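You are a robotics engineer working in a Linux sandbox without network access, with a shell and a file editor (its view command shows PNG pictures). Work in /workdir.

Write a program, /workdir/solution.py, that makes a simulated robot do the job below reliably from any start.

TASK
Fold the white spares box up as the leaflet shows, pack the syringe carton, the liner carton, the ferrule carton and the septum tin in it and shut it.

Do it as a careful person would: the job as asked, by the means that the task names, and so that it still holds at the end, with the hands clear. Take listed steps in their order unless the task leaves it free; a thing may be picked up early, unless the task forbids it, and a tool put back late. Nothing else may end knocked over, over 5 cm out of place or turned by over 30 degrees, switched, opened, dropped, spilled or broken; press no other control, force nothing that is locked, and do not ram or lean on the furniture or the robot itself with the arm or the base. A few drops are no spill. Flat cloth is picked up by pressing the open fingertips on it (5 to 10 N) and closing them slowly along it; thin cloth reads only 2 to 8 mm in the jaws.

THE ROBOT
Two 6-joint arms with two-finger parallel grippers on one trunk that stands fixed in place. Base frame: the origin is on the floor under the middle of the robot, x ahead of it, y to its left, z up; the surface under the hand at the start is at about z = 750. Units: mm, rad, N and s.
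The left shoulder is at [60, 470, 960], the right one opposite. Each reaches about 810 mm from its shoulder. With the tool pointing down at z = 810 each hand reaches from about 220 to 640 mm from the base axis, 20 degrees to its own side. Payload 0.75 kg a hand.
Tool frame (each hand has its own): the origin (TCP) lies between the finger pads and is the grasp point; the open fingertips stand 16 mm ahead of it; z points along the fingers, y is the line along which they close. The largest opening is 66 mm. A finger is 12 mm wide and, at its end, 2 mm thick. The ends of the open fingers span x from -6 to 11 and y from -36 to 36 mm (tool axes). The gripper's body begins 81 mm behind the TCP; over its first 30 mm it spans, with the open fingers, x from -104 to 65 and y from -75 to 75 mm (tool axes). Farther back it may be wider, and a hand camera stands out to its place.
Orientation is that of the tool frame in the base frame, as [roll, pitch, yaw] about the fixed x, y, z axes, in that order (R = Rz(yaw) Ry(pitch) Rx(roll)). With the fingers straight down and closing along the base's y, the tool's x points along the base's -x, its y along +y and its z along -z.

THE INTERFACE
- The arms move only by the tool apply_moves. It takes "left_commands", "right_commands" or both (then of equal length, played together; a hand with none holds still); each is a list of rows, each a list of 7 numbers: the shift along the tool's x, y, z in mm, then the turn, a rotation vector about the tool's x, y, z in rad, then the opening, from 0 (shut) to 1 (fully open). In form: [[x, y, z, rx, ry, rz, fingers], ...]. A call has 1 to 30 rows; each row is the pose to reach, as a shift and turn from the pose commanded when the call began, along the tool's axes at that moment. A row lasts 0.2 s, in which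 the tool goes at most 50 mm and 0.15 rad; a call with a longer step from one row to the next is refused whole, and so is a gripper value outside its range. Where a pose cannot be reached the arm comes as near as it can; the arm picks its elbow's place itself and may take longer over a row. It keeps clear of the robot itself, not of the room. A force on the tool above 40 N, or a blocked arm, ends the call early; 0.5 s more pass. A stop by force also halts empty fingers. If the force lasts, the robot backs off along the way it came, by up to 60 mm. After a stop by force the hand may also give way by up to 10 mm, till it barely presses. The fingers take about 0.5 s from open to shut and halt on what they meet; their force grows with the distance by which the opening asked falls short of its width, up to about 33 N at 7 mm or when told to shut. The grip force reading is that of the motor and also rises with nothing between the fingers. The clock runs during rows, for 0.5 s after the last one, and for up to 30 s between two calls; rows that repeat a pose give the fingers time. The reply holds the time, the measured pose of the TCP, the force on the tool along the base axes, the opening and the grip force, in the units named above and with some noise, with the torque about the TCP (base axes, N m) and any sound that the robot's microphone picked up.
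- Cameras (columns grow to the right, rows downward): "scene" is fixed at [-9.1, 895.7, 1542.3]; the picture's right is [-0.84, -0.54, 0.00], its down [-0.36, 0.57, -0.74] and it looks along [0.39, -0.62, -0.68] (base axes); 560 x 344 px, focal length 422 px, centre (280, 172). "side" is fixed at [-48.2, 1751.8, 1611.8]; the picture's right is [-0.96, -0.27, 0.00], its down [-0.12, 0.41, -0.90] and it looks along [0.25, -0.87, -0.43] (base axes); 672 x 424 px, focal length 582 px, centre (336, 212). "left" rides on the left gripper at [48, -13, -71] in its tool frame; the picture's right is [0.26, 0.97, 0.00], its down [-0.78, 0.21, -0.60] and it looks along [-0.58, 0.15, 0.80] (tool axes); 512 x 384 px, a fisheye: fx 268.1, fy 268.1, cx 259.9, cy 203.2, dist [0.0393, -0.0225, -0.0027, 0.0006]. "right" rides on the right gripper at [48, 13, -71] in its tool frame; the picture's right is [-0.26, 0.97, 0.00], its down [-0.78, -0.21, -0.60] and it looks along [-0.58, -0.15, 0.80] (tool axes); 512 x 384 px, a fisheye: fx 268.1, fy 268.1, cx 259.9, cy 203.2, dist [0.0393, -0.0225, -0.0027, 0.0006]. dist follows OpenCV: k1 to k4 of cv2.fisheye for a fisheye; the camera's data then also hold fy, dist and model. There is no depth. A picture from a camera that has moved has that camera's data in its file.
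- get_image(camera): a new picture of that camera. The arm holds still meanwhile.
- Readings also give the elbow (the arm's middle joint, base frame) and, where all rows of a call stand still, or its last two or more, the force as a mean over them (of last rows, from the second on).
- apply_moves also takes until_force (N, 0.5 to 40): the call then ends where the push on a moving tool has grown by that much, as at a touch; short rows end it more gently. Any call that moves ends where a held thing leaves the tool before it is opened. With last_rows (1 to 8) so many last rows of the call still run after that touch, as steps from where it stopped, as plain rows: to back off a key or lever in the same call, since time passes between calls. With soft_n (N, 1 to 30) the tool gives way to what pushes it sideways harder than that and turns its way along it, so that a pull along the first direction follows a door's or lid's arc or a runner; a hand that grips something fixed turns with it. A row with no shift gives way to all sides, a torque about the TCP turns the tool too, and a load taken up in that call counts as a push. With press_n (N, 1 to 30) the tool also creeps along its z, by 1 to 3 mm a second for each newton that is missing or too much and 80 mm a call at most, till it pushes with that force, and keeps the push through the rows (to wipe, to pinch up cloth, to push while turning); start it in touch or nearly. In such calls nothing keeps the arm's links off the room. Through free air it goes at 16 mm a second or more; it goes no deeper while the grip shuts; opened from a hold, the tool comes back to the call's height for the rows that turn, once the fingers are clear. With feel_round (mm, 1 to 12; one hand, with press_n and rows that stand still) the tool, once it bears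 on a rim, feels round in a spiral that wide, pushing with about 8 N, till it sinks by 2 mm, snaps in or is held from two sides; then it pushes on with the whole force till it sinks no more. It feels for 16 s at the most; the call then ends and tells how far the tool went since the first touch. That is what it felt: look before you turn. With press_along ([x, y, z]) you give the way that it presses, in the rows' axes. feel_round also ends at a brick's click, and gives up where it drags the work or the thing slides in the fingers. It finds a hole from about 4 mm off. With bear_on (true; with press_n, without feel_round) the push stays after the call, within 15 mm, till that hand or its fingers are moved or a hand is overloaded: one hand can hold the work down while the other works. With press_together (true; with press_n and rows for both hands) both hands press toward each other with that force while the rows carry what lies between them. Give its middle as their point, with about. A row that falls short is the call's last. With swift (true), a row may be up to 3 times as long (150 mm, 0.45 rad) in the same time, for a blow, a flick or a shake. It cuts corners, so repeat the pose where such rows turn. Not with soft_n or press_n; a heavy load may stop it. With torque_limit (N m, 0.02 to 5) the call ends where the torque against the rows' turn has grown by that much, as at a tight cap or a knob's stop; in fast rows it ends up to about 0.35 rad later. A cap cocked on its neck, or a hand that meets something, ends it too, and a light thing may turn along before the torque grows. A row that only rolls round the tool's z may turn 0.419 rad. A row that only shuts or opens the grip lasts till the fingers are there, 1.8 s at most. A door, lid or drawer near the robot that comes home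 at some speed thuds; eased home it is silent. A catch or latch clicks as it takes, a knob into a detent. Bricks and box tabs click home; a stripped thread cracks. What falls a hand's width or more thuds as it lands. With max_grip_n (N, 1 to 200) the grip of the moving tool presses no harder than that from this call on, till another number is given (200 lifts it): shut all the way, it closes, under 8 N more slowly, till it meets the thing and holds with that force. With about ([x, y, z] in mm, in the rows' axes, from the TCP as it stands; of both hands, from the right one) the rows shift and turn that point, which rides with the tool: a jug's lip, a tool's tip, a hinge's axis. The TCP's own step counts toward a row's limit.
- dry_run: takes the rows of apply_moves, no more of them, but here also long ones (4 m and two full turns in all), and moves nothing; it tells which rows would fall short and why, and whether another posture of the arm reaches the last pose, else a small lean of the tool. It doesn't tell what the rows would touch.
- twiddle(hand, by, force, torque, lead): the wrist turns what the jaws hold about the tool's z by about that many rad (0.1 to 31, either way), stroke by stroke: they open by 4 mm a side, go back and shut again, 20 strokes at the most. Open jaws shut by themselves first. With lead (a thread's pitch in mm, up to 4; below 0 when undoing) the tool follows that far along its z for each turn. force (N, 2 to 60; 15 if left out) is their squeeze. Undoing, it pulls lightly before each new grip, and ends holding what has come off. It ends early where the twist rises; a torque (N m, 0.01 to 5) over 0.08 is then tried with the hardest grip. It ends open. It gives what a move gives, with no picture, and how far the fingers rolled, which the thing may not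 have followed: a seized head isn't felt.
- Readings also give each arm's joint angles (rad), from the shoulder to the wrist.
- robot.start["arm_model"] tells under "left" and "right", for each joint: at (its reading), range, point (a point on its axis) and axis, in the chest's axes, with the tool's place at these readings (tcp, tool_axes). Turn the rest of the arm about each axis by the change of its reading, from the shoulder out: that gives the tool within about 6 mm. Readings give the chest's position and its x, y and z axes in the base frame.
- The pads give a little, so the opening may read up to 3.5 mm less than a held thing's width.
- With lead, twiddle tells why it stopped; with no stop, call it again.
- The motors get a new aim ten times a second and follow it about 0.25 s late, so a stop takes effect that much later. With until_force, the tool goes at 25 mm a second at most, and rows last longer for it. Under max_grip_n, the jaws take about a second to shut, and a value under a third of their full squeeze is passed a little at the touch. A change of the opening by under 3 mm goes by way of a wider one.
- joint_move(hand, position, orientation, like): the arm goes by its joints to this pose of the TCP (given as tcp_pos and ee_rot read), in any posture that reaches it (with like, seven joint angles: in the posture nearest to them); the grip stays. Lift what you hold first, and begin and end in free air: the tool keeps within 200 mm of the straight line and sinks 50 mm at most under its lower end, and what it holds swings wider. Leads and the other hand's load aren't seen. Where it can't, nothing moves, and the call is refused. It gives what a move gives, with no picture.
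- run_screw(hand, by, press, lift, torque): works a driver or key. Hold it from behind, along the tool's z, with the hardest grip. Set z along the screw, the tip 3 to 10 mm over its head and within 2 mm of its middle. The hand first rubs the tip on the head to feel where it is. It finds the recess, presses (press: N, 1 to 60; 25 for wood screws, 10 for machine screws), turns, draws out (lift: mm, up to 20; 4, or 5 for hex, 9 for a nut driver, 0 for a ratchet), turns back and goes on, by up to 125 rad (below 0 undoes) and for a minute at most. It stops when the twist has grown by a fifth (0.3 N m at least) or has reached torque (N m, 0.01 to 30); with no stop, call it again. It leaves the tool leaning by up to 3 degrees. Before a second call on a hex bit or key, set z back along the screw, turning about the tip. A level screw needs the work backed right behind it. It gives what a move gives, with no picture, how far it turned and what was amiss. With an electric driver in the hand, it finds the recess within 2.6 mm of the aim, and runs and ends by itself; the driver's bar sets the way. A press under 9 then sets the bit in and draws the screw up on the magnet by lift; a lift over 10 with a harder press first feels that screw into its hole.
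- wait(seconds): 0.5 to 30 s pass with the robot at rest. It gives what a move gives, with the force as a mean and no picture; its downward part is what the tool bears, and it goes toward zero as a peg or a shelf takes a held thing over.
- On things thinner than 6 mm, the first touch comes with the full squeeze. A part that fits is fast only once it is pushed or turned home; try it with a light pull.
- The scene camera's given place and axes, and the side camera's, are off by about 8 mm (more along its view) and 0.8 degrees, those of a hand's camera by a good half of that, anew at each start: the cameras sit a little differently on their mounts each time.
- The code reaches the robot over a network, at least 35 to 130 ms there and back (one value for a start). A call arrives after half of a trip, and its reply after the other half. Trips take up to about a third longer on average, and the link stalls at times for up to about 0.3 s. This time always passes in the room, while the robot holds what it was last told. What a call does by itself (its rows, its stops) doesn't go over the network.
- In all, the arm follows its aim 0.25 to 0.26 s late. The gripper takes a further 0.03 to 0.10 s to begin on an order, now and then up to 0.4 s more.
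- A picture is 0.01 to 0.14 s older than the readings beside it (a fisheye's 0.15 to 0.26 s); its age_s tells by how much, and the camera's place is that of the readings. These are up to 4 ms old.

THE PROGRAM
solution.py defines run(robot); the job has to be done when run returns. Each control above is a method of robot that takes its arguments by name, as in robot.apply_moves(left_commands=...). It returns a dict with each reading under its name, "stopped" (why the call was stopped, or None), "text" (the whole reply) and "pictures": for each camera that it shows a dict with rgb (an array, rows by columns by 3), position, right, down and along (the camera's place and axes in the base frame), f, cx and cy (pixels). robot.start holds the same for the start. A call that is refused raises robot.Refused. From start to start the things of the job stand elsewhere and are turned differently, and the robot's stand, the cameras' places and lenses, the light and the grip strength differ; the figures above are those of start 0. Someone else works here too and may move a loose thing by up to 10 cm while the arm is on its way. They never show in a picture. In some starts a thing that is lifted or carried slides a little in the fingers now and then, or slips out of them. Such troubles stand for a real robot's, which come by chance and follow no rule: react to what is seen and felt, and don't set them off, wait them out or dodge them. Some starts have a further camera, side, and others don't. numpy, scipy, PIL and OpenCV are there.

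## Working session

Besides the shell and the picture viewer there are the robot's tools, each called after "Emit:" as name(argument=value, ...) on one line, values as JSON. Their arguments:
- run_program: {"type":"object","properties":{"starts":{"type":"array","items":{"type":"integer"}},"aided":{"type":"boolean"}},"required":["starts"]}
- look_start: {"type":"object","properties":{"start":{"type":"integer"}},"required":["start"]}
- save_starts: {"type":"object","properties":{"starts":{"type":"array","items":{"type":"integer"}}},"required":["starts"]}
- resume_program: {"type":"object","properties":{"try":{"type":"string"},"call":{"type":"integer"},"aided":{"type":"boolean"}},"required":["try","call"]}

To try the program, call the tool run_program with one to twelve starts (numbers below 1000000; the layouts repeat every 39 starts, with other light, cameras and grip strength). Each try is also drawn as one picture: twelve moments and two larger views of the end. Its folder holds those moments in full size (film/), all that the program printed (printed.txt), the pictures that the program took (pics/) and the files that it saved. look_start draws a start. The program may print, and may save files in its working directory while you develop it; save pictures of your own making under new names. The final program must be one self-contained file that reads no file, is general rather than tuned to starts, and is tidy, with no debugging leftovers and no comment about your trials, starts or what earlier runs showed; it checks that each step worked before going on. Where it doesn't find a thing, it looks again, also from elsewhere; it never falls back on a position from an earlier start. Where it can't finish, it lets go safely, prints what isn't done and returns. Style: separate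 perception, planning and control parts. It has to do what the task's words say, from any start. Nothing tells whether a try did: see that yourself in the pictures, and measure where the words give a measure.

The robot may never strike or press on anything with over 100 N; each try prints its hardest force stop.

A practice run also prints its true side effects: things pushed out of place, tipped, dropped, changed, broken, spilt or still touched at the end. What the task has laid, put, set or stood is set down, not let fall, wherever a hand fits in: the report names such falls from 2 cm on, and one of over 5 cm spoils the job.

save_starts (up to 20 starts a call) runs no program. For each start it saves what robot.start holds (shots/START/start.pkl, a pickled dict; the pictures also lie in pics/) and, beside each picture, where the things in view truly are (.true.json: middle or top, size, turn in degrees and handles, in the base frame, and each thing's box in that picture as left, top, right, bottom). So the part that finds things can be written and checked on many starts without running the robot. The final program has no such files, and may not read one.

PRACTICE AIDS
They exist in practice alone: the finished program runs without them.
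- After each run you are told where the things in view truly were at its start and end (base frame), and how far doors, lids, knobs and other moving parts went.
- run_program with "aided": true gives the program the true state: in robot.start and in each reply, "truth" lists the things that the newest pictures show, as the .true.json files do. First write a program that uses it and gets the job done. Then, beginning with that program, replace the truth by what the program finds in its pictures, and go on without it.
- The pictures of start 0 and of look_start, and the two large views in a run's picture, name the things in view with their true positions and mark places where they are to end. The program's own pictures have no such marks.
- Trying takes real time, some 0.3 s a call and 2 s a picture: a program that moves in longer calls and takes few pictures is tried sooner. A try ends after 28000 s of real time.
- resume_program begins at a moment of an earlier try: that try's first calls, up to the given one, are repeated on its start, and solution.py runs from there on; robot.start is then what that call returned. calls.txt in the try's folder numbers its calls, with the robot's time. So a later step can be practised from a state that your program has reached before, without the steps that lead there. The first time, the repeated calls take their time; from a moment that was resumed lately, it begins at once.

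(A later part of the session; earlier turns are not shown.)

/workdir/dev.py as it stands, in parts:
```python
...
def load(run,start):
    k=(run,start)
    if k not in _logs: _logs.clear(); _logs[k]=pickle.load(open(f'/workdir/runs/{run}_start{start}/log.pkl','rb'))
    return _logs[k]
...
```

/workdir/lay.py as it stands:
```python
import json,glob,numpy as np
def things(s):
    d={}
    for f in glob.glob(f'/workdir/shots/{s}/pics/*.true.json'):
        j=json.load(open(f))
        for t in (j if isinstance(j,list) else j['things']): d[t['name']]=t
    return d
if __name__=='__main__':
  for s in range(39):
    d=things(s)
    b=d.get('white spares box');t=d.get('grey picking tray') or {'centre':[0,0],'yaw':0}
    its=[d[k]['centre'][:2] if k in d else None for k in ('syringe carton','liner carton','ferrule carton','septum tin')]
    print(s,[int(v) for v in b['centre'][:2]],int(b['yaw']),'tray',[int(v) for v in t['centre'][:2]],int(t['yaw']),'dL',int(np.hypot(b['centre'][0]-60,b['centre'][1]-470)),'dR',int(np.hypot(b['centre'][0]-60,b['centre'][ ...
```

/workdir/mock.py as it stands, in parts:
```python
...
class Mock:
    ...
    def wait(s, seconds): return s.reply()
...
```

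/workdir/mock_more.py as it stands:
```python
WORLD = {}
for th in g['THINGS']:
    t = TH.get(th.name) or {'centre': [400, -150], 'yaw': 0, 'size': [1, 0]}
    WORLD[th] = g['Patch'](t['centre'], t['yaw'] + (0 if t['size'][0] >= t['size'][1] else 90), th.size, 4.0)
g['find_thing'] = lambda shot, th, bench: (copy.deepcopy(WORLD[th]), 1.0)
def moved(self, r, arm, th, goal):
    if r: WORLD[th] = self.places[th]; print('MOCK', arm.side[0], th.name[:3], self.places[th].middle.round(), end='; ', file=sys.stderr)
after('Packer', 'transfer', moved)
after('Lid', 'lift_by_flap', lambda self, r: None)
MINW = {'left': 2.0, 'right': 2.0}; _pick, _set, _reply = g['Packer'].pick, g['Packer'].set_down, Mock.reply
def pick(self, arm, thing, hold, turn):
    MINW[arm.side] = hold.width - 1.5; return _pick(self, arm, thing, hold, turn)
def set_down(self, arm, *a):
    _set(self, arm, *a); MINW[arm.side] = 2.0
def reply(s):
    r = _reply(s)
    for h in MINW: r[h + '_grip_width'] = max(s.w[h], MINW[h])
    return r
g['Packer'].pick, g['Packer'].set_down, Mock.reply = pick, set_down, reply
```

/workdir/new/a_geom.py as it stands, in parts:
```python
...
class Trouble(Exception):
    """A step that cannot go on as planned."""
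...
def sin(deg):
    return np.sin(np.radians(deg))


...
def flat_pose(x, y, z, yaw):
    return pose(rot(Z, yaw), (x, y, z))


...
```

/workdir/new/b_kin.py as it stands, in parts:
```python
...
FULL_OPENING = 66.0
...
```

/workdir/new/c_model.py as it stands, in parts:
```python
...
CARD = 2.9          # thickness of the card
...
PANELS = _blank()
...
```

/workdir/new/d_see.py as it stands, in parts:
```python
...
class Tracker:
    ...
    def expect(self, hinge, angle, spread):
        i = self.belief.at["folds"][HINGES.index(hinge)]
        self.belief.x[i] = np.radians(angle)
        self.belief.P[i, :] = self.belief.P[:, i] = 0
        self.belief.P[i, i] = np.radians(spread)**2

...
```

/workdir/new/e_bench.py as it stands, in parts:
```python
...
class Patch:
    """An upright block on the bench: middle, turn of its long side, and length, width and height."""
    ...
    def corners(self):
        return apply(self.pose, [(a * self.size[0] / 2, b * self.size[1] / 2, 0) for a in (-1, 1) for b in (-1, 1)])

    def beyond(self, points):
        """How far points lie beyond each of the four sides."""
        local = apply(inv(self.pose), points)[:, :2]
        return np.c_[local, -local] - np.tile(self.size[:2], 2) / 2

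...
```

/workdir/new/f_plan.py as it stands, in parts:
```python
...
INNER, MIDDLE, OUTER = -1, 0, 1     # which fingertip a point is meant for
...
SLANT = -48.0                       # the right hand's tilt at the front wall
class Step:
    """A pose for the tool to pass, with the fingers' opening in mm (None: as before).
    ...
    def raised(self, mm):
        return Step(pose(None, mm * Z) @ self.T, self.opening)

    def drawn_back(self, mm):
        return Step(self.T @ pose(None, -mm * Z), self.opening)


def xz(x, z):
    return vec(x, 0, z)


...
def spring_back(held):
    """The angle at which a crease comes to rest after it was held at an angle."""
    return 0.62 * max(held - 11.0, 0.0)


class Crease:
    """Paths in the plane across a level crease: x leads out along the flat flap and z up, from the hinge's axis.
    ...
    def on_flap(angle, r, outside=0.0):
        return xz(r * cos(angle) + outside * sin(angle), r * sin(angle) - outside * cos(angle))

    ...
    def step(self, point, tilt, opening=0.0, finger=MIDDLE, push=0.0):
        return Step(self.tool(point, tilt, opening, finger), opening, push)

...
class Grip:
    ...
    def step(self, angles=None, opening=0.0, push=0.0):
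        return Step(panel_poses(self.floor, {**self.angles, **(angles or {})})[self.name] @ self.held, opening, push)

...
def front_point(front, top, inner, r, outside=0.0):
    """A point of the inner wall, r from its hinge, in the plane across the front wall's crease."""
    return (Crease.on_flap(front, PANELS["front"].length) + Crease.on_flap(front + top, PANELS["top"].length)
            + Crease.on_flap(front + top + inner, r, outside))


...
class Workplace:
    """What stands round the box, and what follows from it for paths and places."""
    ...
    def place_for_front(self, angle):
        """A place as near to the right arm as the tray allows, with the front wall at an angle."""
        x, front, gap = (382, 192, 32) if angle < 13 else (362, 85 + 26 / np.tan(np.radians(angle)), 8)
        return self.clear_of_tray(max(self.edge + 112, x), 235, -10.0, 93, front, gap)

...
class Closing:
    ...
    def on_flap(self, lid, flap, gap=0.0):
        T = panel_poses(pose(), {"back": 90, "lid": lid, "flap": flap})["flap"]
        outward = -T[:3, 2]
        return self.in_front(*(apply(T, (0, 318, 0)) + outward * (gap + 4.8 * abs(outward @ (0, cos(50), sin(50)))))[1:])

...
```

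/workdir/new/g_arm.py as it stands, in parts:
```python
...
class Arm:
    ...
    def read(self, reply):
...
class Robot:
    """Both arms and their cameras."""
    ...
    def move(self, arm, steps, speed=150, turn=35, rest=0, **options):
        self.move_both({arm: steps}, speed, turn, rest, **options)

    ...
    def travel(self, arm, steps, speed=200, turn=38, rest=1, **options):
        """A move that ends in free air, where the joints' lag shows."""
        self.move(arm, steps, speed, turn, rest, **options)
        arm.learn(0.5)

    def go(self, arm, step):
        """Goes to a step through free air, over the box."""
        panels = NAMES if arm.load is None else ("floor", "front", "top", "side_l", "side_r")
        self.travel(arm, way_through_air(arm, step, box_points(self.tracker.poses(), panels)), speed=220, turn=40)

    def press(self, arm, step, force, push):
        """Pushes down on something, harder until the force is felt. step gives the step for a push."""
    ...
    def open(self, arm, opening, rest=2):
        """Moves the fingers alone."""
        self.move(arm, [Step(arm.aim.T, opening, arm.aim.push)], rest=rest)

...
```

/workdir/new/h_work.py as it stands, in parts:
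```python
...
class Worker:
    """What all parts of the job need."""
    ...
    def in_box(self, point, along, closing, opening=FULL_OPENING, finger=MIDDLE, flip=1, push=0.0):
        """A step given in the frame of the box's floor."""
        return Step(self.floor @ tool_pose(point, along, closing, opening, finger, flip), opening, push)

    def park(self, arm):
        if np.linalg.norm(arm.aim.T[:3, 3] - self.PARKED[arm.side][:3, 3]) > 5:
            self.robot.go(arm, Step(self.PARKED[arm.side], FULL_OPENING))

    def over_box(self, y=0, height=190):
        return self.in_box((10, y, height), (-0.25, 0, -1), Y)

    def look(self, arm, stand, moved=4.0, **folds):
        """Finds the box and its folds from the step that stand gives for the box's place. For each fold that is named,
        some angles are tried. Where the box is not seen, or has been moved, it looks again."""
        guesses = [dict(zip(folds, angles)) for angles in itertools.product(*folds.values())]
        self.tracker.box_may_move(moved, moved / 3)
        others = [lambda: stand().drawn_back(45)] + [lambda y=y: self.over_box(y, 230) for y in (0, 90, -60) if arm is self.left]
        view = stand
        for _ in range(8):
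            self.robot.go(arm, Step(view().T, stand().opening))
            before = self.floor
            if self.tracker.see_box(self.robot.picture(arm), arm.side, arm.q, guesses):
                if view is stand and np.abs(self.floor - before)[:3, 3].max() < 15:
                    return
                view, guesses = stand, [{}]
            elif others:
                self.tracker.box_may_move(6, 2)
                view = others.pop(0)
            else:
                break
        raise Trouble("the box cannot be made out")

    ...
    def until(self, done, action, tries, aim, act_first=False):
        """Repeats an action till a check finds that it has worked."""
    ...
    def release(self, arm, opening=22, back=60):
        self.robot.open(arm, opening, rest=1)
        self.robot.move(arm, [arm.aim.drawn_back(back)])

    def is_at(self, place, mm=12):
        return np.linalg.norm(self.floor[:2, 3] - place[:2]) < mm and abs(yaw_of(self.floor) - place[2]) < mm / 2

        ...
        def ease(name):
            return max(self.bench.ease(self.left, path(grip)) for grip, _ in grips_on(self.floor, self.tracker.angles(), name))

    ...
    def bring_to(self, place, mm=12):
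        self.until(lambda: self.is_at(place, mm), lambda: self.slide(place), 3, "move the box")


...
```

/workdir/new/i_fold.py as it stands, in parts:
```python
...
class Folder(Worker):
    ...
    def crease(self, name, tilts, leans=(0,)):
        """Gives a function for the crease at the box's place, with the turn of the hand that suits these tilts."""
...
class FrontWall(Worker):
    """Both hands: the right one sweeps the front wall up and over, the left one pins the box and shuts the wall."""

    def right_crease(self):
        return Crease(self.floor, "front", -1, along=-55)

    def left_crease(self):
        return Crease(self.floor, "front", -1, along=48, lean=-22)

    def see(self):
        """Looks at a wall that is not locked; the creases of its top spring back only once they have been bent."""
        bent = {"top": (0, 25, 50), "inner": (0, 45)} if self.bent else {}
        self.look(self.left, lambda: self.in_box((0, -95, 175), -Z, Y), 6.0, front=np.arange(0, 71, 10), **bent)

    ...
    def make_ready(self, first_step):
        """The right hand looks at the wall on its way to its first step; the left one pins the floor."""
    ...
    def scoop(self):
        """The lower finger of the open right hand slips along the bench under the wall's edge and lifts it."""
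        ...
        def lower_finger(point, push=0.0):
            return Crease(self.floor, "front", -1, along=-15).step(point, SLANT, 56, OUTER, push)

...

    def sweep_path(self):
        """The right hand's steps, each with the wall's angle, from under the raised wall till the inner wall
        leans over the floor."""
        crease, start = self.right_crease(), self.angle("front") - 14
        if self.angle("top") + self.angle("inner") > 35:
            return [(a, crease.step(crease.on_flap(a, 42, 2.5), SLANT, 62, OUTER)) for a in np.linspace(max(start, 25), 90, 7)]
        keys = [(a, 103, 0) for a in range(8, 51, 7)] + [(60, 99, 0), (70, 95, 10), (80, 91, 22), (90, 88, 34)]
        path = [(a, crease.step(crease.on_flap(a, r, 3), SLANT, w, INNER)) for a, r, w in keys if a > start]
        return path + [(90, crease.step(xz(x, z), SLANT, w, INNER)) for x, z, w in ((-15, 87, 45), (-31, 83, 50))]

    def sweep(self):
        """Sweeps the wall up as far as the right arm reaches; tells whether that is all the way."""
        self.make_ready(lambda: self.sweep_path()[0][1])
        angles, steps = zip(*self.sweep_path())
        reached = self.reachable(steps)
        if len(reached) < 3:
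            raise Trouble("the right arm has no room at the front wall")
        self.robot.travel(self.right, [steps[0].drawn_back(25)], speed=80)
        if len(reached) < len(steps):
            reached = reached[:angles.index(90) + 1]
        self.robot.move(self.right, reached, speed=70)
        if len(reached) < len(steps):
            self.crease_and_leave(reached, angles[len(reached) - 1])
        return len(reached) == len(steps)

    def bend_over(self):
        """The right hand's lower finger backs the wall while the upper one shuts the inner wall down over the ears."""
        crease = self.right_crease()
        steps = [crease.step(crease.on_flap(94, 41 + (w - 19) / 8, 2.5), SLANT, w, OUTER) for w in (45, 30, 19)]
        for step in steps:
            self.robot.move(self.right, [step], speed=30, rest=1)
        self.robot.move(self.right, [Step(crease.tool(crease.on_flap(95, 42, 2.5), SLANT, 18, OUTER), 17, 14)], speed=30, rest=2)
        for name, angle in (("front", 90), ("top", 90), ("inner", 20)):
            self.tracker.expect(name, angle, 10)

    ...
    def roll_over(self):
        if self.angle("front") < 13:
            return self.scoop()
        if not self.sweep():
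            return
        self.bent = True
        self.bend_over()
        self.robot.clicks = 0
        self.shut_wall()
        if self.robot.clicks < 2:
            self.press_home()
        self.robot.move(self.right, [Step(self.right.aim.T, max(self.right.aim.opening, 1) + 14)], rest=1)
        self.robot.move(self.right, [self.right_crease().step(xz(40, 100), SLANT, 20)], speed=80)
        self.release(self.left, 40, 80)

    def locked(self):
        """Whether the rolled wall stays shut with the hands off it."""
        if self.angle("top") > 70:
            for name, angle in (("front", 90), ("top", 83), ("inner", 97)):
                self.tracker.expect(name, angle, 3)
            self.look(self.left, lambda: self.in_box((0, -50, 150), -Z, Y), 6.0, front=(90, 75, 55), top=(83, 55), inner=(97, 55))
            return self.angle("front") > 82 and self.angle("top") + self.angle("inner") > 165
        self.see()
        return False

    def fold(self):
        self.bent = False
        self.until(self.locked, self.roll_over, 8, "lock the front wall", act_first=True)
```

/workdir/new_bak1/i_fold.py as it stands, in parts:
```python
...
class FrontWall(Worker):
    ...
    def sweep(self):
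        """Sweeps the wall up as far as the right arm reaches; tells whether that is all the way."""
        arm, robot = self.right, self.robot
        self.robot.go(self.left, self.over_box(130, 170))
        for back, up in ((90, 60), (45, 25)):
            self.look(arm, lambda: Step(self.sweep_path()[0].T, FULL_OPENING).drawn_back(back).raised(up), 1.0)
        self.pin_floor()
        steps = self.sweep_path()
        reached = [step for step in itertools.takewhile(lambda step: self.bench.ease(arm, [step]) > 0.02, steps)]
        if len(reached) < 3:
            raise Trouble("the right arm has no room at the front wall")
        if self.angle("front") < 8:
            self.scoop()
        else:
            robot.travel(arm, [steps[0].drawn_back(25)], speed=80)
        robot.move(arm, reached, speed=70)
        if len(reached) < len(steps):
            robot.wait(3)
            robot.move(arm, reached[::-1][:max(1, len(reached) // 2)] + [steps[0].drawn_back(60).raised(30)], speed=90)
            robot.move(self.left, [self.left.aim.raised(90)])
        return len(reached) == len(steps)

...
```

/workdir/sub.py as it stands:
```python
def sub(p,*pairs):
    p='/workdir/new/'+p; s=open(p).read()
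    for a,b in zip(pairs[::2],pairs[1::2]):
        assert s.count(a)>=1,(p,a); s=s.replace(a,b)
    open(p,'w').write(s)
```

```bash
cd /workdir; cat mock.py | head -70; sed -n '/^class Patch/,/^def find_bench/p' new/e_bench.py; ls shots | tr '\n' ' '
```

```text
"""Kinematic smoke test: python3 mock.py START"""
import sys, os, pickle, copy, json, glob
import numpy as np
sys.path.insert(0, '/workdir'); from lay import things
S = int(sys.argv[1]); os.makedirs(f'/tmp/mock_start{S}', exist_ok=True); os.chdir(f'/tmp/mock_start{S}')
g = {'__name__': 'sol'}; exec(compile(open('/workdir/solution.py').read(), 'solution.py', 'exec'), g)
Rotation = g['Rotation']; st = pickle.load(open(f'/workdir/shots/{S % 39}/start.pkl', 'rb')); TH = things(S % 39)
class Mock:
    class Refused(Exception): pass
    def __init__(s):
        s.start = st; s.ch = {h: g['Chain'](st, h) for h in ('left', 'right')}
        s.q = {h: np.array(st[h + '_joint angles'])[g['Chain'].USED] for h in s.ch}; s.w = {h: 66. for h in s.ch}; s.t = 0; s.n = 0
        st['truth'] = list(TH.values())
    def reply(s):
        s.n += 1; r = {'stopped': None, 'text': '', 'clock': s.t, 'truth': list(TH.values()), 'pictures': st['pictures']}
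        for h in s.ch:
            T = s.ch[h].forward(s.q[h])
            r.update({h + '_tcp_pos': T[:3, 3].tolist(), h + '_ee_rot': Rotation.from_matrix(T[:3, :3]).as_euler('xyz').tolist(), h + '_joint angles': np.insert(s.q[h], 2, 0).tolist(),
                      h + '_grip_width': max(s.w[h], 2.0), h + '_gripper_force': 10. * (s.w[h] < 2), h + '_wrist_force': [0, 0, 0], h + '_wrist_torque': [0, 0, 0]})
        return r
    def apply_moves(s, **a):
        for h in s.ch:
            rows = a.get(h + '_commands'); T0 = s.ch[h].forward(s.q[h]); assert rows is None or 1 <= len(rows) <= 30
            for r in rows or []:
                q = s.ch[h].inverse(T0 @ g['from_six'](np.array(r[:6])), s.q[h]); assert q is not None
                if np.abs(q - s.q[h]).max() > 0.6: print('MOCK big joint step', h, (q - s.q[h]).round(2), q.round(2), file=sys.stderr)
                s.q[h] = q; s.w[h] = r[6] * 66
        s.t += 0.5 + 0.2 * max(len(a.get(h + '_commands') or []) for h in s.ch); return s.reply()
    def joint_move(s, hand, position, orientation, like):
        s.q[hand] = s.ch[hand].inverse(g['pose'](Rotation.from_euler('xyz', orientation).as_matrix(), position), np.array(like)[g['Chain'].USED]); s.t += 3; return s.reply()
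    def get_image(s, camera): return {'pictures': st['pictures'], 'truth': list(TH.values())}
    def wait(s, seconds): return s.reply()
    def dry_run(s, **a): return s.reply()
b = TH['white spares box']; T = g['Tracker']
T.see_box = lambda *a, **k: True; T.see_fingers = lambda *a: True
T.find_blank = lambda self, *a: self.place_box(*b['centre'][:2], b['yaw'], 1, 1) or 3.0
t = TH.get('grey picking tray') or {'centre': [b['centre'][0], b['centre'][1] - 400], 'yaw': 0}
EDGE = float(sys.argv[2]) if len(sys.argv) > 2 else 175 if b['centre'][0] < 388 else 225 if b['centre'][0] < 440 else 275
g['find_bench_edge'] = lambda *a: EDGE
g['find_tray'] = lambda *a: g['Patch'](t['centre'], t['yaw'] + 90, (260, 190, 12))
def after(cls, name, f):
    old = getattr(g[cls], name)
    def new(self, *a, **k):
        r = old(self, *a, **k); f(self, r, *a); return r
    new.__name__ = name; setattr(g[cls], name, new)
after('Folder', 'pinch', lambda self, r, n: self.tracker.expect(n, 22, 1))
after('FrontWall', 'crease_and_leave', lambda self, r, st, a: print('MOCK front to', a, end='; ', file=sys.stderr))
after('FrontWall', 'press_home', lambda self, r: setattr(self.robot, 'clicks', 2))
if os.path.exists('/workdir/mock_more.py'): exec(open('/workdir/mock_more.py').read())
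m = Mock()
if isinstance(g.get('RESUME'), str):
    d = pickle.load(open(g['RESUME'], 'rb')); m.q = {h: a['q_aim'].copy() for h, a in d['arms'].items()}
    for h, a in d['arms'].items(): m.q[h] = m.ch[h].inverse(a['command'], m.q[h])
    TH = {k: v[1] for k, v in d['truth'].items()}; m.start = m.reply()
g['run'](m); sys.stdout = sys.__stdout__
print('mock', S, 'edge', EDGE, round(m.t), 's', m.n, 'calls', flush=True); os.system('grep -h -A40 CRASH more.txt | tail -4; grep -h -E "TROUBLE|Trying" more.txt | cut -c1-150 | uniq -c')
class Patch:
    """An upright block on the bench: middle, turn of its long side, and length, width and height."""

    def __init__(self, middle, yaw, size, base=0.0):
        self.middle, self.yaw, self.size, self.base = vec(*middle[:2]), yaw, vec(*size), base

    @property
    def pose(self):
        return flat_pose(*self.middle, TABLE_Z + self.base, self.yaw)

    def corners(self):
        return apply(self.pose, [(a * self.size[0] / 2, b * self.size[1] / 2, 0) for a in (-1, 1) for b in (-1, 1)])

    def beyond(self, points):
        """How far points lie beyond each of the four sides."""
        local = apply(inv(self.pose), points)[:, :2]
        return np.c_[local, -local] - np.tile(self.size[:2], 2) / 2

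    def gap(self, other):
        """The distance between two outlines; below zero where they overlap."""
        return max(self.beyond(other.corners()).min(0).max(), other.beyond(self.corners()).min(0).max())

    def holds(self, other, margin=0.0):
        return self.beyond(other.corners()).max() <= -margin

    def distance(self, points):
        """About how far points keep from the block; below zero inside it."""
        return np.maximum(self.beyond(points).max(1), points[:, 2] - TABLE_Z - self.base - self.size[2])

    def outline(self, is_round):
        """Points round the foot and round the top."""
        if is_round:
            angles = np.arange(0, 360, 15.0)
            foot = apply(self.pose, np.c_[cos(angles), sin(angles), 0 * angles] * self.size[0] / 2)
        else:
            foot = self.corners()
        return np.vstack([foot, foot + self.size[2] * Z])

    def at(self, middle, yaw, base):
        return Patch(middle, yaw, self.size, base)


class Shot:
    """A hand camera's picture with the camera's true pose."""

    def __init__(self, view, camera):
        self.view, self.camera = view, camera

    def from_above(self, image, xs, ys, height=0.0):
        """The picture as it lies on a level, one row for each x; zero where that is out of sight."""
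        grid = np.dstack([*np.meshgrid(xs, ys, indexing="ij"), np.full((len(xs), len(ys)), TABLE_Z + height)])
        return self.view.sample(image.astype(np.float32), self.view.project(grid, self.camera))

    def brightness(self):
        """Brightness as a share of the bench's."""
        grey = self.view.rgb.astype(np.float32).mean(2)
        return grey / np.percentile(grey, 85)


def find_bench_edge(shot, y):
0 1 10 11 12 13 14 15 16 17 18 19 2 20 21 22 23 24 25 26 27 28 29 3 30 31 32 33 34 35 36 37 38 4 5 6 7 8 9 
```

```bash
cd /workdir; cat > fr.py <<'E'
from dev import *
from lay import things
rows=[]
for S in range(39):
    TH=things(S); b=TH['white spares box']; t=TH.get('grey picking tray')
    if not t: print(S,'no tray'); continue
    st=pickle.load(open(f'shots/{S}/start.pkl','rb'))
    class Rb: start=st
    R=Robot(Rb); W=Workplace(); W.edge=180 if b['centre'][0]<388 else 231 if b['centre'][0]<440 else 281
    W.tray=Patch(t['centre'],t['yaw']+90,(260,190,12)); c=W.tray.corners()
    x,y,yaw=W.place_for_front(0); F=flat_pose(x,y,750,yaw)
    def e(F,along,slant,w=56):
        cr=Crease(F,'front',-1,along=along)
        return W.ease(R.right,[cr.step(xz(119,0),slant,w,OUTER),cr.step(xz(102,0),slant,w,OUTER),cr.step(xz(90,3),slant,w,OUTER),cr.step(Crease.on_flap(30,97),slant,w,OUTER)])
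    rows.append((c[:,1].max(),S,W.edge,np.round(t['centre'][:2]),round(W.tray.yaw%180),(x,y,yaw),[round(e(F,a,s),2) for a,s in((-15,-48),(-55,-48),(-15,-40),(-55,-40))]))
for r in sorted(rows,key=lambda r:-r[0])[:16]: print(round(r[0]),*r[1:])
E
python3 fr.py
```

```text
12 no tray
18 no tray
32 no tray
166 19 231 [470.  14.] 73 (382, 401.0, -10.0) [-2.0, -2.0, -2.0, -2.0]
119 16 180 [347.   1.] 169 (382, 321.0, -10.0) [0.74, np.float64(0.82), 0.5, 0.69]
112 6 180 [385. -44.] 140 (382, 335.0, -10.0) [0.55, 0.72, 0.23, 0.45]
103 36 281 [481. -57.] 132 (393, 341.0, -10.0) [0.36, 0.56, -0.06, 0.23]
81 31 281 [452. -79.] 49 (393, 319.0, -10.0) [0.69, 0.86, 0.43, 0.64]
68 7 180 [417. -46.] 9 (382, 293.0, -10.0) [np.float64(0.97), np.float64(0.81), 0.91, 1.0]
60 4 231 [ 397. -100.] 59 (382, 289.0, -10.0) [np.float64(0.97), np.float64(0.82), 0.96, 1.0]
55 17 281 [ 494. -103.] 64 (393, 297.0, -10.0) [0.96, np.float64(0.85), 0.78, 0.96]
47 5 231 [ 474. -102.] 76 (382, 281.0, -10.0) [np.float64(0.98), np.float64(0.82), 1.0, 1.0]
40 27 231 [ 462. -119.] 63 (382, 279.0, -10.0) [np.float64(0.98), np.float64(0.82), 1.0, 1.0]
37 11 281 [ 431. -109.] 151 (393, 261.0, -10.0) [1.0, np.float64(0.88), 1.0, np.float64(0.99)]
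29 15 231 [ 451. -132.] 52 (382, 267.0, -10.0) [np.float64(0.99), np.float64(0.83), 1.0, np.float64(0.96)]
24 26 231 [ 388. -114.] 95 (382, 259.0, -10.0) [np.float64(1.0), np.float64(0.84), 1.0, np.float64(0.93)]
22 20 180 [ 392. -124.] 79 (382, 239.0, -10.0) [1.0, np.float64(0.88), 1.0, np.float64(0.89)]
15 0 231 [ 392. -135.] 147 (382, 235, -10.0) [1.0, np.float64(0.89), 1.0, np.float64(0.88)]
11 2 281 [447. -97.] 6 (393, 237.0, -10.0) [1.0, np.float64(0.92), 1.0, np.float64(0.93)]
```

```bash
cd /workdir; python3 - <<'E'
from sub import sub
s=open('new/i_fold.py').read()
a=s.index("    def see(self):\n        \"\"\"Looks at a wall that is not locked"); b=s.index("    def sweep_path(self):")
new='''    def lower_finger(self, point, opening=56, push=0.0):
        return Crease(self.floor, "front", -1, along=-15).step(point, SLANT, opening, OUTER, push)

    def edge(self):
        """Where the wall's free edge is, in the plane across its crease."""
        return front_point(*(self.angle(name) for name in self.FOLDS), PANELS["inner"].length)

    def see(self):
        """The right hand looks at the wall from the front."""
        curls = ((0, 0), (12, 4), (24, 10)) + (((35, 35), (50, 50), (68, 68)) if self.bent else ())
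        states = [(front, *curl) for front in range(0, 76, 15) for curl in curls] + [(90, 83, 97)] * self.bent
        if not self.left.aim.push:
            self.robot.go(self.left, self.over_box(130, 170))
        self.look(self.right, lambda: self.lower_finger(xz(160, 85), FULL_OPENING), 3.0,
                  guesses=[dict(zip(self.FOLDS, state)) for state in states])

    def reachable(self, steps):
        return list(itertools.takewhile(lambda step: self.bench.ease(self.right, [step]) > 0.02, steps))

    def pin_floor(self):
        """The left hand pins the box, within the right arm's reach."""
        def pin(height, push=0.0):
            return self.in_box((-25, 12, CARD + height), (0, -0.42, -1), Y, 20, push=push)

        place = self.bench.place_for_front(self.angle("front"))
        if not self.is_at(place, 20):
            self.unpin_floor()
            self.bring_to(place)
            self.see()
        if not self.left.aim.push:
            self.robot.go(self.left, pin(90))
            self.robot.travel(self.left, [pin(7)], speed=100)
            self.robot.press(self.left, lambda push: pin(0, push), 16, 14)

    def unpin_floor(self):
        if self.left.aim.push:
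            self.robot.move(self.left, [self.left.aim.raised(90)])

    def curl_edge(self):
        """The right hand's lower finger pushes against the flat wall's edge and takes it up, so that it stays off the bench."""
        arm, robot, low = self.right, self.robot, 2.4 * sin(-SLANT) - CARD / 2
        edge, hinge = self.edge()[0], xz(PANELS["front"].length, 0)
        self.look(arm, lambda: self.lower_finger(xz(edge + 35, 35), FULL_OPENING), 1.0)
        robot.travel(arm, [self.lower_finger(xz(edge + 10, 20)), self.lower_finger(xz(edge + 8, 8))], speed=80)
        for x in (edge + 8, edge - 5):
            robot.move(arm, [self.lower_finger(xz(x, low), push=4)], speed=25, rest=1)
        robot.move(arm, [self.lower_finger(hinge + Crease.on_flap(a, edge - hinge[0] - 6)) for a in (12, 24, 36, 45)], speed=25, rest=4)
        robot.move(arm, [self.lower_finger(xz(edge + 15, 25))], speed=60)
        self.tracker.expect("top", 14, 8)

    def crease_and_leave(self, steps, angle):
        """Holds the wall where some steps have brought it, so that it stays raised."""
        self.robot.wait(3)
        self.robot.move(self.right, steps[::-1][:len(steps) // 2 + 1], speed=90)
        self.robot.move(self.right, [self.right.aim.drawn_back(50).raised(-10)])
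        self.tracker.expect("front", spring_back(angle), 8)

    def lift(self):
        """The lower finger slips under the edge and lifts the wall."""
        arm, robot, angles = self.right, self.robot, range(14, 70, 6)
        edge, low = self.edge(), np.clip(self.edge()[2] - 14, 0.3, 8)
        self.look(arm, lambda: self.lower_finger(xz(edge[0] + 35, 35), FULL_OPENING), 1.0)
        robot.travel(arm, [self.lower_finger(xz(edge[0] + 12, 20)), self.lower_finger(xz(edge[0] + 10, 8))], speed=80)
        robot.move(arm, [self.lower_finger(xz(x, low), push=3 * (low < 1)) for x in (edge[0] + 10, edge[0] - 10)], speed=25, rest=1)
        steps = self.reachable(self.lower_finger(Crease.on_flap(a, 95, 2)) for a in angles)
        if not steps:
            raise Trouble("the right arm has no room at the front wall")
        robot.move(arm, steps, speed=60)
        self.crease_and_leave(steps, angles[len(steps) - 1])

'''
s=s[:a]+new+s[b:]
s=s.replace('''pins the box and shuts the wall."""

''','''pins the box and shuts the wall."""

    FOLDS = ("front", "top", "inner")

''')
s=s.replace('''        self.make_ready(lambda: self.sweep_path()[0][1])
''','''        self.look(self.right, lambda: Step(self.sweep_path()[0][1].T, FULL_OPENING).drawn_back(50).raised(15), 1.0)
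''')
s=s.replace('''        if self.angle("front") < 13:
            return self.scoop()
''','''        self.pin_floor()
        if self.angle("front") < 13:
            return self.curl_edge() if self.edge()[2] < 7 else self.lift()
''')
a=s.index("    def locked(self):")
s=s[:a]+'''    def locked(self):
        """Whether the rolled wall stays shut with the hands off it."""
        self.see()
        return self.angle("front") > 82 and self.angle("top") + self.angle("inner") > 150

    def fold(self):
        self.bent = False
        self.bring_to(self.bench.place_for_front(0))
        self.until(self.locked, self.roll_over, 12, "lock the front wall")
'''
s=s.replace('''        self.release(self.left, 40, 80)
''','''        self.release(self.left, 40, 80)
        for name, angle in zip(self.FOLDS, (90, 83, 97) if self.robot.clicks > 1 else (55, 50, 50)):
            self.tracker.expect(name, angle, 5)
''')
s=s.replace('''        for name, angle in (("front", 90), ("top", 90), ("inner", 20)):''','''        for name, angle in zip(self.FOLDS, (90, 90, 20)):''')
open('new/i_fold.py','w').write(s)
sub('h_work.py','def look(self, arm, stand, moved=4.0, **folds):','def look(self, arm, stand, moved=4.0, guesses=None, **folds):',
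 '''        guesses = [dict(zip(folds, angles)) for angles in itertools.product(*folds.values())]''','''        guesses = guesses or [dict(zip(folds, angles)) for angles in itertools.product(*folds.values())]''',
 '''For each fold that is named,
        some angles are tried.''','''It tries each of the guesses,
        or some angles for each fold that is named.''')
E
sed -n '/def look(self, arm, stand/,/raise Trouble/p' new/h_work.py | head -5; sed -i "s/after('FrontWall', 'press_home'/after('FrontWall', 'curl_edge', lambda self, r: None)\nafter('FrontWall', 'press_home'/" mock.py; ./mk "LAST='front'" && for s in 3 6; do python3 mock.py $s; done; ./mk "RESUME={3:'/workdir/runs/079_start3/state_ears.pkl'}" "LAST='front'"
```

```text
    def look(self, arm, stand, moved=4.0, guesses=None, **folds):
        """Finds the box and its folds from the step that stand gives for the box's place. It tries each of the guesses,
        or some angles for each fold that is named. Where the box is not seen, or has been moved, it looks again."""
        guesses = guesses or [dict(zip(folds, angles)) for angles in itertools.product(*folds.values())]
        self.tracker.box_may_move(moved, moved / 3)
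ok
mock 3 edge 225 404 s 213 calls
mock 6 edge 175 393 s 207 calls
ok
MOCK front to 68; MOCK big joint step left [ 0.04 -0.    0.05 -0.66 -0.01  0.68] [ 0.54  0.3   2.31 -1.29  0.19  0.37]
MOCK front to 56; 
```

```bash
cd /workdir; python3 - <<'E'
from sub import sub
sub('i_fold.py','''        if not self.is_at(place, 20):
            self.unpin_floor()
''','''        if not self.is_at(place, 25):
            self.unpin_floor()
            self.park(self.right)
''')
E
./mk "RESUME={3:'/workdir/runs/079_start3/state_ears.pkl'}" "LAST='front'"
```

```text
ok
```

Emit:
resume_program(try="079_start3", call=217, aided=true)

```text
start 3: the program ran to its end; ended at 633 s after 123 calls; force stops 0; side effects: spares is still touched; picture: runs/081_start3/film.png
truly, at the start (base frame, mm): white spares box middle [389.0, 211.0, 751.0], turned -4.0 degrees; syringe carton middle [431.0, -115.0, 764.0], turned -83.0 degrees; white spares box inside top [389.0, 213.0, 753.0], turned -4.0 degrees; liner carton middle [350.0, -112.0, 763.0], turned -88.0 degrees; ferrule carton middle [264.0, -87.0, 763.0], turned -81.0 degrees; septum tin middle [271.0, -173.0, 764.0], turned -85.0 degrees; white spares box front wall middle [381.0, 103.0, 751.0], turned to -0.0 degrees (shut 90.0, open 0.0); white spares box left front ear middle [264.0, 112.0, 751.0], turned to -0.0 degrees (shut 90.0, open 0.0); white spares box wall top middle [379.0, 74.0, 751.0], turned to -0.0 degrees (shut 90.0, open 0.0); white spares box left side middle [271.0, 219.0, 751.0], turned to 0.0 degrees (shut 90.0, open 0.0); white spares box inner wall middle [377.0, 44.0, 751.0], turned to -0.0 degrees (shut 90.0, open 0.0); grey picking tray middle [343.0, -122.0, 756.0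], turned -85.0 degrees; white spares box right front ear middle [499.0, 96.0, 751.0], turned to -0.0 degrees (shut 90.0, open 0.0); white spares box right side middle [507.0, 204.0, 751.0], turned to 0.0 degrees (shut 90.0, open 0.0); white spares box back wall middle [396.0, 319.0, 751.0], turned to -0.0 degrees (shut 90.0, open 0.0); white spares box left back ear middle [278.0, 327.0, 751.0], turned to 0.0 degrees (shut 90.0, open 0.0)
truly, at the end (base frame, mm): white spares box middle [386.0, 233.0, 751.0], turned -9.0 degrees; syringe carton middle [431.0, -115.0, 764.0], turned -83.0 degrees; white spares box inside top [387.0, 234.0, 753.0], turned -9.0 degrees; liner carton middle [350.0, -112.0, 763.0], turned -88.0 degrees; ferrule carton middle [264.0, -87.0, 763.0], turned -81.0 degrees; septum tin middle [271.0, -173.0, 764.0], turned -85.0 degrees; white spares box left side middle [290.0, 248.0, 778.0], turned to 78.0 degrees (shut 90.0, open 0.0); white spares box left back ear middle [331.0, 323.0, 783.0], turned to 85.1 degrees (shut 90.0, open 0.0); white spares box back wall middle [403.0, 340.0, 752.0], turned to 0.1 degrees (shut 90.0, open 0.0); white spares box left front ear middle [306.0, 163.0, 784.0], turned to 84.6 degrees (shut 90.0, open 0.0); white spares box right back ear middle [467.0, 308.0, 782.0], turned to 73.4 degrees (shut 90.0, open 0.0); white spares box right side middle [481.0, 218.0, 778.0], turned to 80.1 degrees (shut 90.0, open 0.0); white spares box front wall middle [369.0, 126.0, 752.0], turned to 0.1 degrees (shut 90.0, open 0.0); white spares box right front ear middle [440.0, 142.0, 783.0], turned to 84.0 degrees (shut 90.0, open 0.0); white spares box inner wall middle [360.0, 67.0, 756.0], turned to 8.4 degrees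 (shut 90.0, open 0.0); white spares box wall top middle [365.0, 96.0, 752.0], turned to 0.4 degrees (shut 90.0, open 0.0)
truly, parts that move: white spares box front wall turns from 90 (shut) to 0 (open) degrees: -0 at the start, -0 to 13.1 on the way, 0.1 at the end; white spares box left front ear turns from 90 (shut) to 0 (open) degrees: -0 at the start, -0 to 84.6 on the way, 84.6 at the end; white spares box wall top turns from 90 (shut) to 0 (open) degrees: -0 at the start, -0.6 to 14.8 on the way, 0.4 at the end; white spares box left side turns from 90 (shut) to 0 (open) degrees: 0 at the start, 0 to 78.1 on the way, 78 at the end; white spares box inner wall turns from 90 (shut) to 0 (open) degrees: -0 at the start, -0 to 23.8 on the way, 8.4 at the end; white spares box right front ear turns from 90 (shut) to 0 (open) degrees: -0 at the start, -0 to 84 on the way, 84 at the end; white spares box right side turns from 90 (shut) to 0 (open) degrees: 0 at the start, 0 to 80.2 on the way, 80.1 at the end; white spares box back wall turns from 90 (shut) to 0 (open) degrees: -0 at the start, -0.3 to 0.2 on the way, 0.1 at the end
```

```bash
cd /workdir; W=170 KEEPR='s/L\(-2[3-7],1[0-9][^)]*\) //' ./tr 081 3 225 330; grep -E "Trying|TROUBLE|CRASH" runs/081_start3/more.txt
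```

```text
225 427s go L(11,-0.7,130.7 w65.7 g0 F-0) | 383,232,1,y-10 
226 SEE look l ok 30 0.87 0.3s at 382,236,y-10 d(-1,4,y0)
227 431s go L(8,129.7,170.2 w65.7 g0 F-2) R(39,-467.4,203.5 w66.1 g0 F0) | 383,232,1,y-10 
228 435s go L(7,130.1,170.4 w65.7 g0 F-2) R(-17,-222.2,108.3 w66.1 g0 F4) | 383,232,1,y-10 
229 SEE look r ok 33 0.98 2.6s at 381,233,y-10 d(-2,1,y0) f-0/0 t-1/0 i-2/-0
230 440s go R(-21,-217.6,102.0 w66.1 g0 F4) | 383,232,1,y-10 
231 442s pin_floor R(-22,-217.7,101.6 w66.1 g0 F4) | 383,232,1,y-10 
232 444s pin_floor R(-22,-218.0,101.2 w66.1 g0 F3) | 383,232,0,y-10 
233 445s go R(-15,-206.4,58.3 w66.1 g0 F6) | 383,232,0,y-10 
234 SEE look r ok 13 0.84 0.2s at 382,235,y-10 d(-1,3,y0)
235 447s curl_edge R(-14,-182.0,28.8 w55.9 g0 F8) | 383,232,0,y-10 
236 448s curl_edge R(-15,-181.8,20.6 w55.8 g0 F9) | 383,232,0,y-10 
237 450s curl_edge R(-13,-171.0,21.1 w56.6 g2 F16) | 383,232,0,y-10 
238 453s curl_edge R(-8,-157.1,53.8 w57.0 g2 F0) | 386,235,0,y-9 t=15 i=24 
239 455s curl_edge R(-15,-187.9,42.3 w56.0 g0 F-9) | 386,235,0,y-9 t=-1 i=7 
240 457s go R(-16,-220.0,105.6 w65.8 g0 F-7) | 386,235,0,y-9 t=0 
241 SEE look r ok 20 0.93 2.5s at 384,236,y-9 d(-2,1,y0) f-3/0 t9/-0!! i1/7!!
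242 461s go R(-16,-203.5,61.4 w65.8 g0 F6) | 386,235,0,y-9 
243 SEE look r ok 12 0.91 0.3s at 384,237,y-9 d(-2,2,y0) t8/-0!! i1/7!!
244 463s curl_edge R(-14,-181.1,29.1 w56.2 g0 F8) | 386,235,0,y-9 
245 464s curl_edge R(-14,-180.9,20.7 w56.5 g0 F8) | 386,235,0,y-9 
246 466s curl_edge R(-13,-169.4,21.0 w56.6 g0 F10) | 386,235,0,y-9 
247 469s curl_edge R(-14,-153.6,53.5 w56.6 g1 F-8) | 386,235,0,y-9 f=12 t=7 i=15 
248 471s curl_edge R(-16,-187.0,45.6 w56.1 g0 F-9) | 386,235,0,y-9 f=0 t=0 i=8 
249 473s go R(-16,-220.4,108.3 w66.1 g0 F-7) | 386,235,0,y-9 
250 SEE look r ok 22 0.93 2.2s at 384,236,y-9 d(-2,1,y0) f-3/0 t10/0!! i2/8!!
251 477s go R(-15,-203.2,61.0 w66.1 g0 F6) | 386,235,0,y-9 
252 SEE look r ok 12 0.94 0.3s at 384,236,y-9 d(-2,1,y0) t9/0!! i2/8!!
253 479s curl_edge R(-15,-179.9,29.6 w56.4 g0 F7) | 386,235,0,y-9 
254 480s curl_edge R(-16,-180.3,20.7 w56.0 g0 F8) | 386,234,0,y-9 
255 481s curl_edge R(-14,-168.8,21.0 w56.0 g0 F11) | 386,234,0,y-9 
256 485s curl_edge R(-14,-153.4,53.3 w56.5 g0 F-8) | 386,234,0,y-9 f=12 t=7 i=15 
257 486s curl_edge R(-15,-185.6,46.9 w56.2 g0 F-10) | 386,234,0,y-9 f=0 t=0 i=8 
258 488s go R(-15,-219.3,109.6 w66.0 g0 F-7) | 386,234,0,y-9 
259 SEE look r ok 21 0.91 2.4s at 385,236,y-9 d(-1,2,y-0) f-1/0 t4/0 i5/8
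260 493s go R(-15,-203.4,62.4 w66.0 g0 F5) | 386,234,0,y-9 
261 SEE look r ok 10 0.89 0.3s at 385,236,y-9 d(-1,2,y-0)
262 495s curl_edge R(-15,-181.2,29.6 w55.4 g0 F7) | 386,234,0,y-9 
263 496s curl_edge R(-15,-180.4,20.7 w55.2 g0 F9) | 386,234,0,y-9 
264 497s curl_edge R(-13,-168.0,20.9 w55.2 g0 F9) | 386,234,0,y-9 
265 501s curl_edge R(-14,-152.2,56.4 w55.8 g0 F-7) | 386,234,0,y-9 f=13 t=7 i=16 
266 502s curl_edge R(-14,-186.5,47.5 w55.6 g0 F-9) | 386,234,0,y-9 f=0 t=0 i=8 
267 504s go R(-15,-220.0,109.5 w65.7 g0 F-8) | 386,234,0,y-9 
268 SEE look r ok 21 0.93 2.6s at 384,235,y-9 d(-2,1,y-0) f-3/0 t10/0!! i2/8!!
269 509s go R(-14,-202.4,59.7 w65.7 g0 F5) | 386,234,0,y-9 
270 SEE look r ok 12 0.91 0.2s at 384,235,y-9 d(-2,1,y0) t9/0!! i2/8!!
271 510s curl_edge R(-16,-180.4,30.1 w55.8 g0 F8) | 386,234,0,y-9 
272 512s curl_edge R(-15,-180.3,21.1 w55.4 g0 F7) | 386,234,0,y-9 
273 513s curl_edge R(-14,-169.0,21.3 w55.6 g0 F10) | 386,234,0,y-9 
274 517s curl_edge R(-15,-152.9,55.2 w55.9 g1 F-8) | 386,234,0,y-9 f=13 t=7 i=15 
275 518s curl_edge R(-14,-185.5,48.1 w55.8 g0 F-9) | 386,234,0,y-9 f=0 t=0 i=8 
276 520s go R(-14,-219.2,110.9 w65.4 g0 F-6) | 386,234,0,y-9 
277 SEE look r ok 22 0.91 2.7s at 385,235,y-9 d(-1,1,y-0) f-2/0 t9/0!! i2/8!!
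278 525s go R(-16,-203.4,61.6 w65.4 g0 F5) | 386,234,0,y-9 
279 SEE look r ok 10 0.90 0.2s at 384,235,y-9 d(-2,1,y-0) t9/0!! i2/8!!
280 527s curl_edge R(-15,-180.5,30.4 w55.7 g0 F6) | 386,234,0,y-9 
281 528s curl_edge R(-16,-180.6,21.1 w55.7 g0 F8) | 386,234,0,y-9 
282 529s curl_edge R(-14,-168.7,21.2 w55.7 g0 F8) | 386,234,0,y-9 
283 533s curl_edge R(-14,-152.4,55.6 w56.3 g1 F-8) | 386,234,0,y-9 f=12 t=7 i=16 
284 534s curl_edge R(-15,-186.1,47.5 w55.6 g0 F-9) | 386,234,0,y-9 f=0 t=0 i=8 
285 536s go R(-15,-219.3,110.4 w65.6 g0 F-7) | 386,234,0,y-9 
286 SEE look r ok 22 0.93 2.5s at 384,234,y-9 d(-2,0,y-0) f-3/0 t10/0!! i2/8!!
287 541s go R(-15,-202.7,61.7 w65.6 g0 F6) | 386,233,0,y-9 
288 SEE look r ok 10 0.86 0.2s at 384,235,y-9 d(-2,2,y-0) t9/0!! i2/8!!
289 542s curl_edge R(-16,-179.5,29.4 w55.5 g0 F7) | 386,233,0,y-9 
290 544s curl_edge R(-16,-180.4,21.4 w56.1 g0 F10) | 386,233,0,y-9 
291 545s curl_edge R(-13,-168.1,21.4 w56.1 g0 F8) | 386,233,0,y-9 
292 549s curl_edge R(-13,-151.8,57.0 w56.3 g1 F-8) | 386,233,0,y-9 f=13 t=7 i=16 
293 550s curl_edge R(-15,-187.7,47.1 w56.0 g0 F-9) | 386,233,0,y-9 f=0 t=0 i=8 
294 552s go R(-16,-219.4,111.3 w66.0 g0 F-7) | 386,233,0,y-9 
295 SEE look r ok 22 0.93 2.5s at 385,235,y-9 d(-1,2,y-0) f-1/0 t4/0 i4/8!!
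296 557s go R(-14,-203.2,62.6 w66.0 g0 F6) | 386,233,0,y-9 
297 SEE look r ok 11 0.93 0.3s at 385,235,y-9 d(-1,2,y-0) t5/0!!
298 559s curl_edge R(-15,-181.5,28.5 w56.1 g0 F6) | 386,233,0,y-9 
299 560s curl_edge R(-16,-180.9,21.3 w55.7 g0 F8) | 386,233,0,y-9 
300 561s curl_edge R(-13,-167.9,21.6 w56.1 g0 F7) | 386,233,0,y-9 
301 565s curl_edge R(-13,-151.5,57.7 w56.2 g1 F-7) | 386,233,0,y-9 f=13 t=8 i=16 
302 567s curl_edge R(-15,-188.6,47.1 w55.8 g0 F-9) | 386,233,0,y-9 f=0 t=0 i=8 
303 569s go R(-15,-219.3,110.6 w66.0 g0 F-7) | 386,233,0,y-9 
304 SEE look r ok 21 0.91 2.5s at 384,234,y-9 d(-2,1,y-0) f-2/0 t9/0!! i2/8!!
305 573s go R(-14,-203.2,61.7 w66.0 g0 F6) | 386,233,0,y-9 
306 SEE look r ok 12 0.91 0.3s at 385,234,y-9 d(-1,1,y-0) t9/0!! i2/8!!
307 575s curl_edge R(-15,-179.7,29.6 w56.3 g0 F7) | 386,233,0,y-9 
308 576s curl_edge R(-15,-179.9,21.6 w55.9 g0 F7) | 386,233,0,y-9 
309 578s curl_edge R(-14,-168.6,21.6 w56.3 g0 F8) | 386,233,0,y-9 
310 581s curl_edge R(-13,-152.5,56.8 w56.5 g1 F-8) | 386,233,0,y-9 f=12 t=7 i=16 
311 583s curl_edge R(-14,-187.4,47.7 w56.3 g0 F-10) | 386,233,0,y-9 f=0 t=0 i=8 
312 585s go R(-14,-220.1,110.6 w66.0 g0 F-8) | 386,233,0,y-9 
313 SEE look r ok 23 0.95 2.6s at 385,234,y-9 d(-1,1,y-0) f-2/0 t9/0!! i2/8!!
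314 589s go R(-15,-203.2,61.6 w66.0 g0 F6) | 386,233,0,y-9 
315 SEE look r ok 12 0.91 0.3s at 385,234,y-9 d(-1,1,y-0) t9/0!! i2/8!!
316 591s curl_edge R(-16,-180.1,28.6 w56.5 g0 F7) | 386,233,0,y-9 
317 592s curl_edge R(-15,-179.9,21.8 w56.2 g0 F7) | 386,233,0,y-9 
318 594s curl_edge R(-13,-168.3,22.0 w56.6 g0 F10) | 386,233,0,y-9 
319 597s curl_edge R(-13,-152.3,56.4 w56.7 g1 F-8) | 386,233,0,y-9 f=12 t=7 i=16 
320 599s curl_edge R(-15,-186.1,48.0 w56.5 g0 F-9) | 386,233,0,y-9 f=0 t=0 i=8 
321 601s go R(-15,-219.8,110.9 w65.9 g0 F-7) | 386,233,0,y-9 
322 SEE look r ok 22 0.91 2.9s at 385,233,y-9 d(-1,0,y-0) f-2/0 t10/0!! i2/8!!
323 606s go R(-15,-203.5,61.5 w65.9 g0 F6) | 386,233,0,y-9 
324 SEE look r ok 12 0.94 0.3s at 385,234,y-9 d(-1,1,y-0) t9/0!! i2/8!!
325 608s curl_edge R(-14,-180.1,28.9 w56.0 g0 F5) | 386,233,0,y-9 
326 609s curl_edge R(-15,-180.4,21.6 w56.2 g0 F8) | 386,233,0,y-9 
327 610s curl_edge R(-14,-168.1,21.9 w56.2 g0 F8) | 386,233,0,y-9 
328 614s curl_edge R(-14,-151.4,57.1 w56.4 g1 F-7) | 386,233,0,y-9 f=13 t=7 i=16 
329 615s curl_edge R(-15,-186.1,47.9 w56.3 g0 F-8) | 386,233,0,y-9 f=0 t=0 i=8 
330 617s go R(-15,-219.5,110.8 w66.3 g0 F-7) | 386,233,0,y-9 
TROUBLE could not lock the front wall
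```

```bash
cd /workdir; python3 - <<'E'
from sub import sub
s=open('new/i_fold.py').read()
a=s.index("    def curl_edge(self):"); b=s.index("    def crease_and_leave")
s=s[:a]+'''    def nudge_edge(self, depth):
        """The right hand's lower finger slides along the bench to the flat wall's edge, and so far beyond."""
        edge, low = self.edge()[0], 2.4 * sin(-SLANT) - CARD / 2
        self.robot.travel(self.right, [self.lower_finger(xz(edge + 10, 20)), self.lower_finger(xz(edge + 8, 8))], speed=80)
        for x in (edge + 8, edge - depth):
            self.robot.move(self.right, [self.lower_finger(xz(x, low), push=4)], speed=25, rest=1)

    def curl_edge(self):
        """Friction takes the edge up with the fingertip; after that it stays off the bench."""
        hinge = xz(PANELS["front"].length, 0)
        radius = self.edge()[0] - hinge[0] - 6
        self.nudge_edge(5)
        self.robot.move(self.right, [self.lower_finger(hinge + Crease.on_flap(a, radius)) for a in (12, 24, 36, 45)], speed=25, rest=6)
        self.robot.move(self.right, [self.lower_finger(xz(self.edge()[0] + 15, 25))], speed=60)
        self.tracker.expect("inner", 8, 5)

'''+s[b:]
a=s.index("    def lift(self):"); b=s.index("    def sweep_path(self):")
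s=s[:a]+'''    def lift(self):
        """The lower finger slips under the edge and lifts the wall."""
        angles = range(14, 70, 6)
        self.look(self.right, lambda: self.lower_finger(xz(self.edge()[0] + 35, 35), FULL_OPENING), 1.0)
        if self.edge()[2] < 5:
            self.curl_edge()
        self.nudge_edge(7)
        steps = self.reachable(self.lower_finger(Crease.on_flap(a, max(102 - 0.4 * a, 84), 2)) for a in angles)
        if not steps:
            raise Trouble("the right arm has no room at the front wall")
        self.robot.move(self.right, steps, speed=50)
        self.crease_and_leave(steps, angles[len(steps) - 1])

'''+s[b:]
s=s.replace("return self.curl_edge() if self.edge()[2] < 7 else self.lift()","return self.lift()").replace('self.roll_over, 12,','self.roll_over, 8,')
open('new/i_fold.py','w').write(s)
E
cat > lim.py <<'E'
_until = Worker.until
def _limited(self, done, action, tries, aim, act_first=False): return _until(self, done, action, min(tries, LIMIT.get(aim, 99)), aim, act_first)
Worker.until = _limited
E
./mk "RESUME={3:'/workdir/runs/079_start3/state_ears.pkl'}" "LAST='front'" "LIMIT={'lock the front wall':2}" lim.py
```

```text
ok
```

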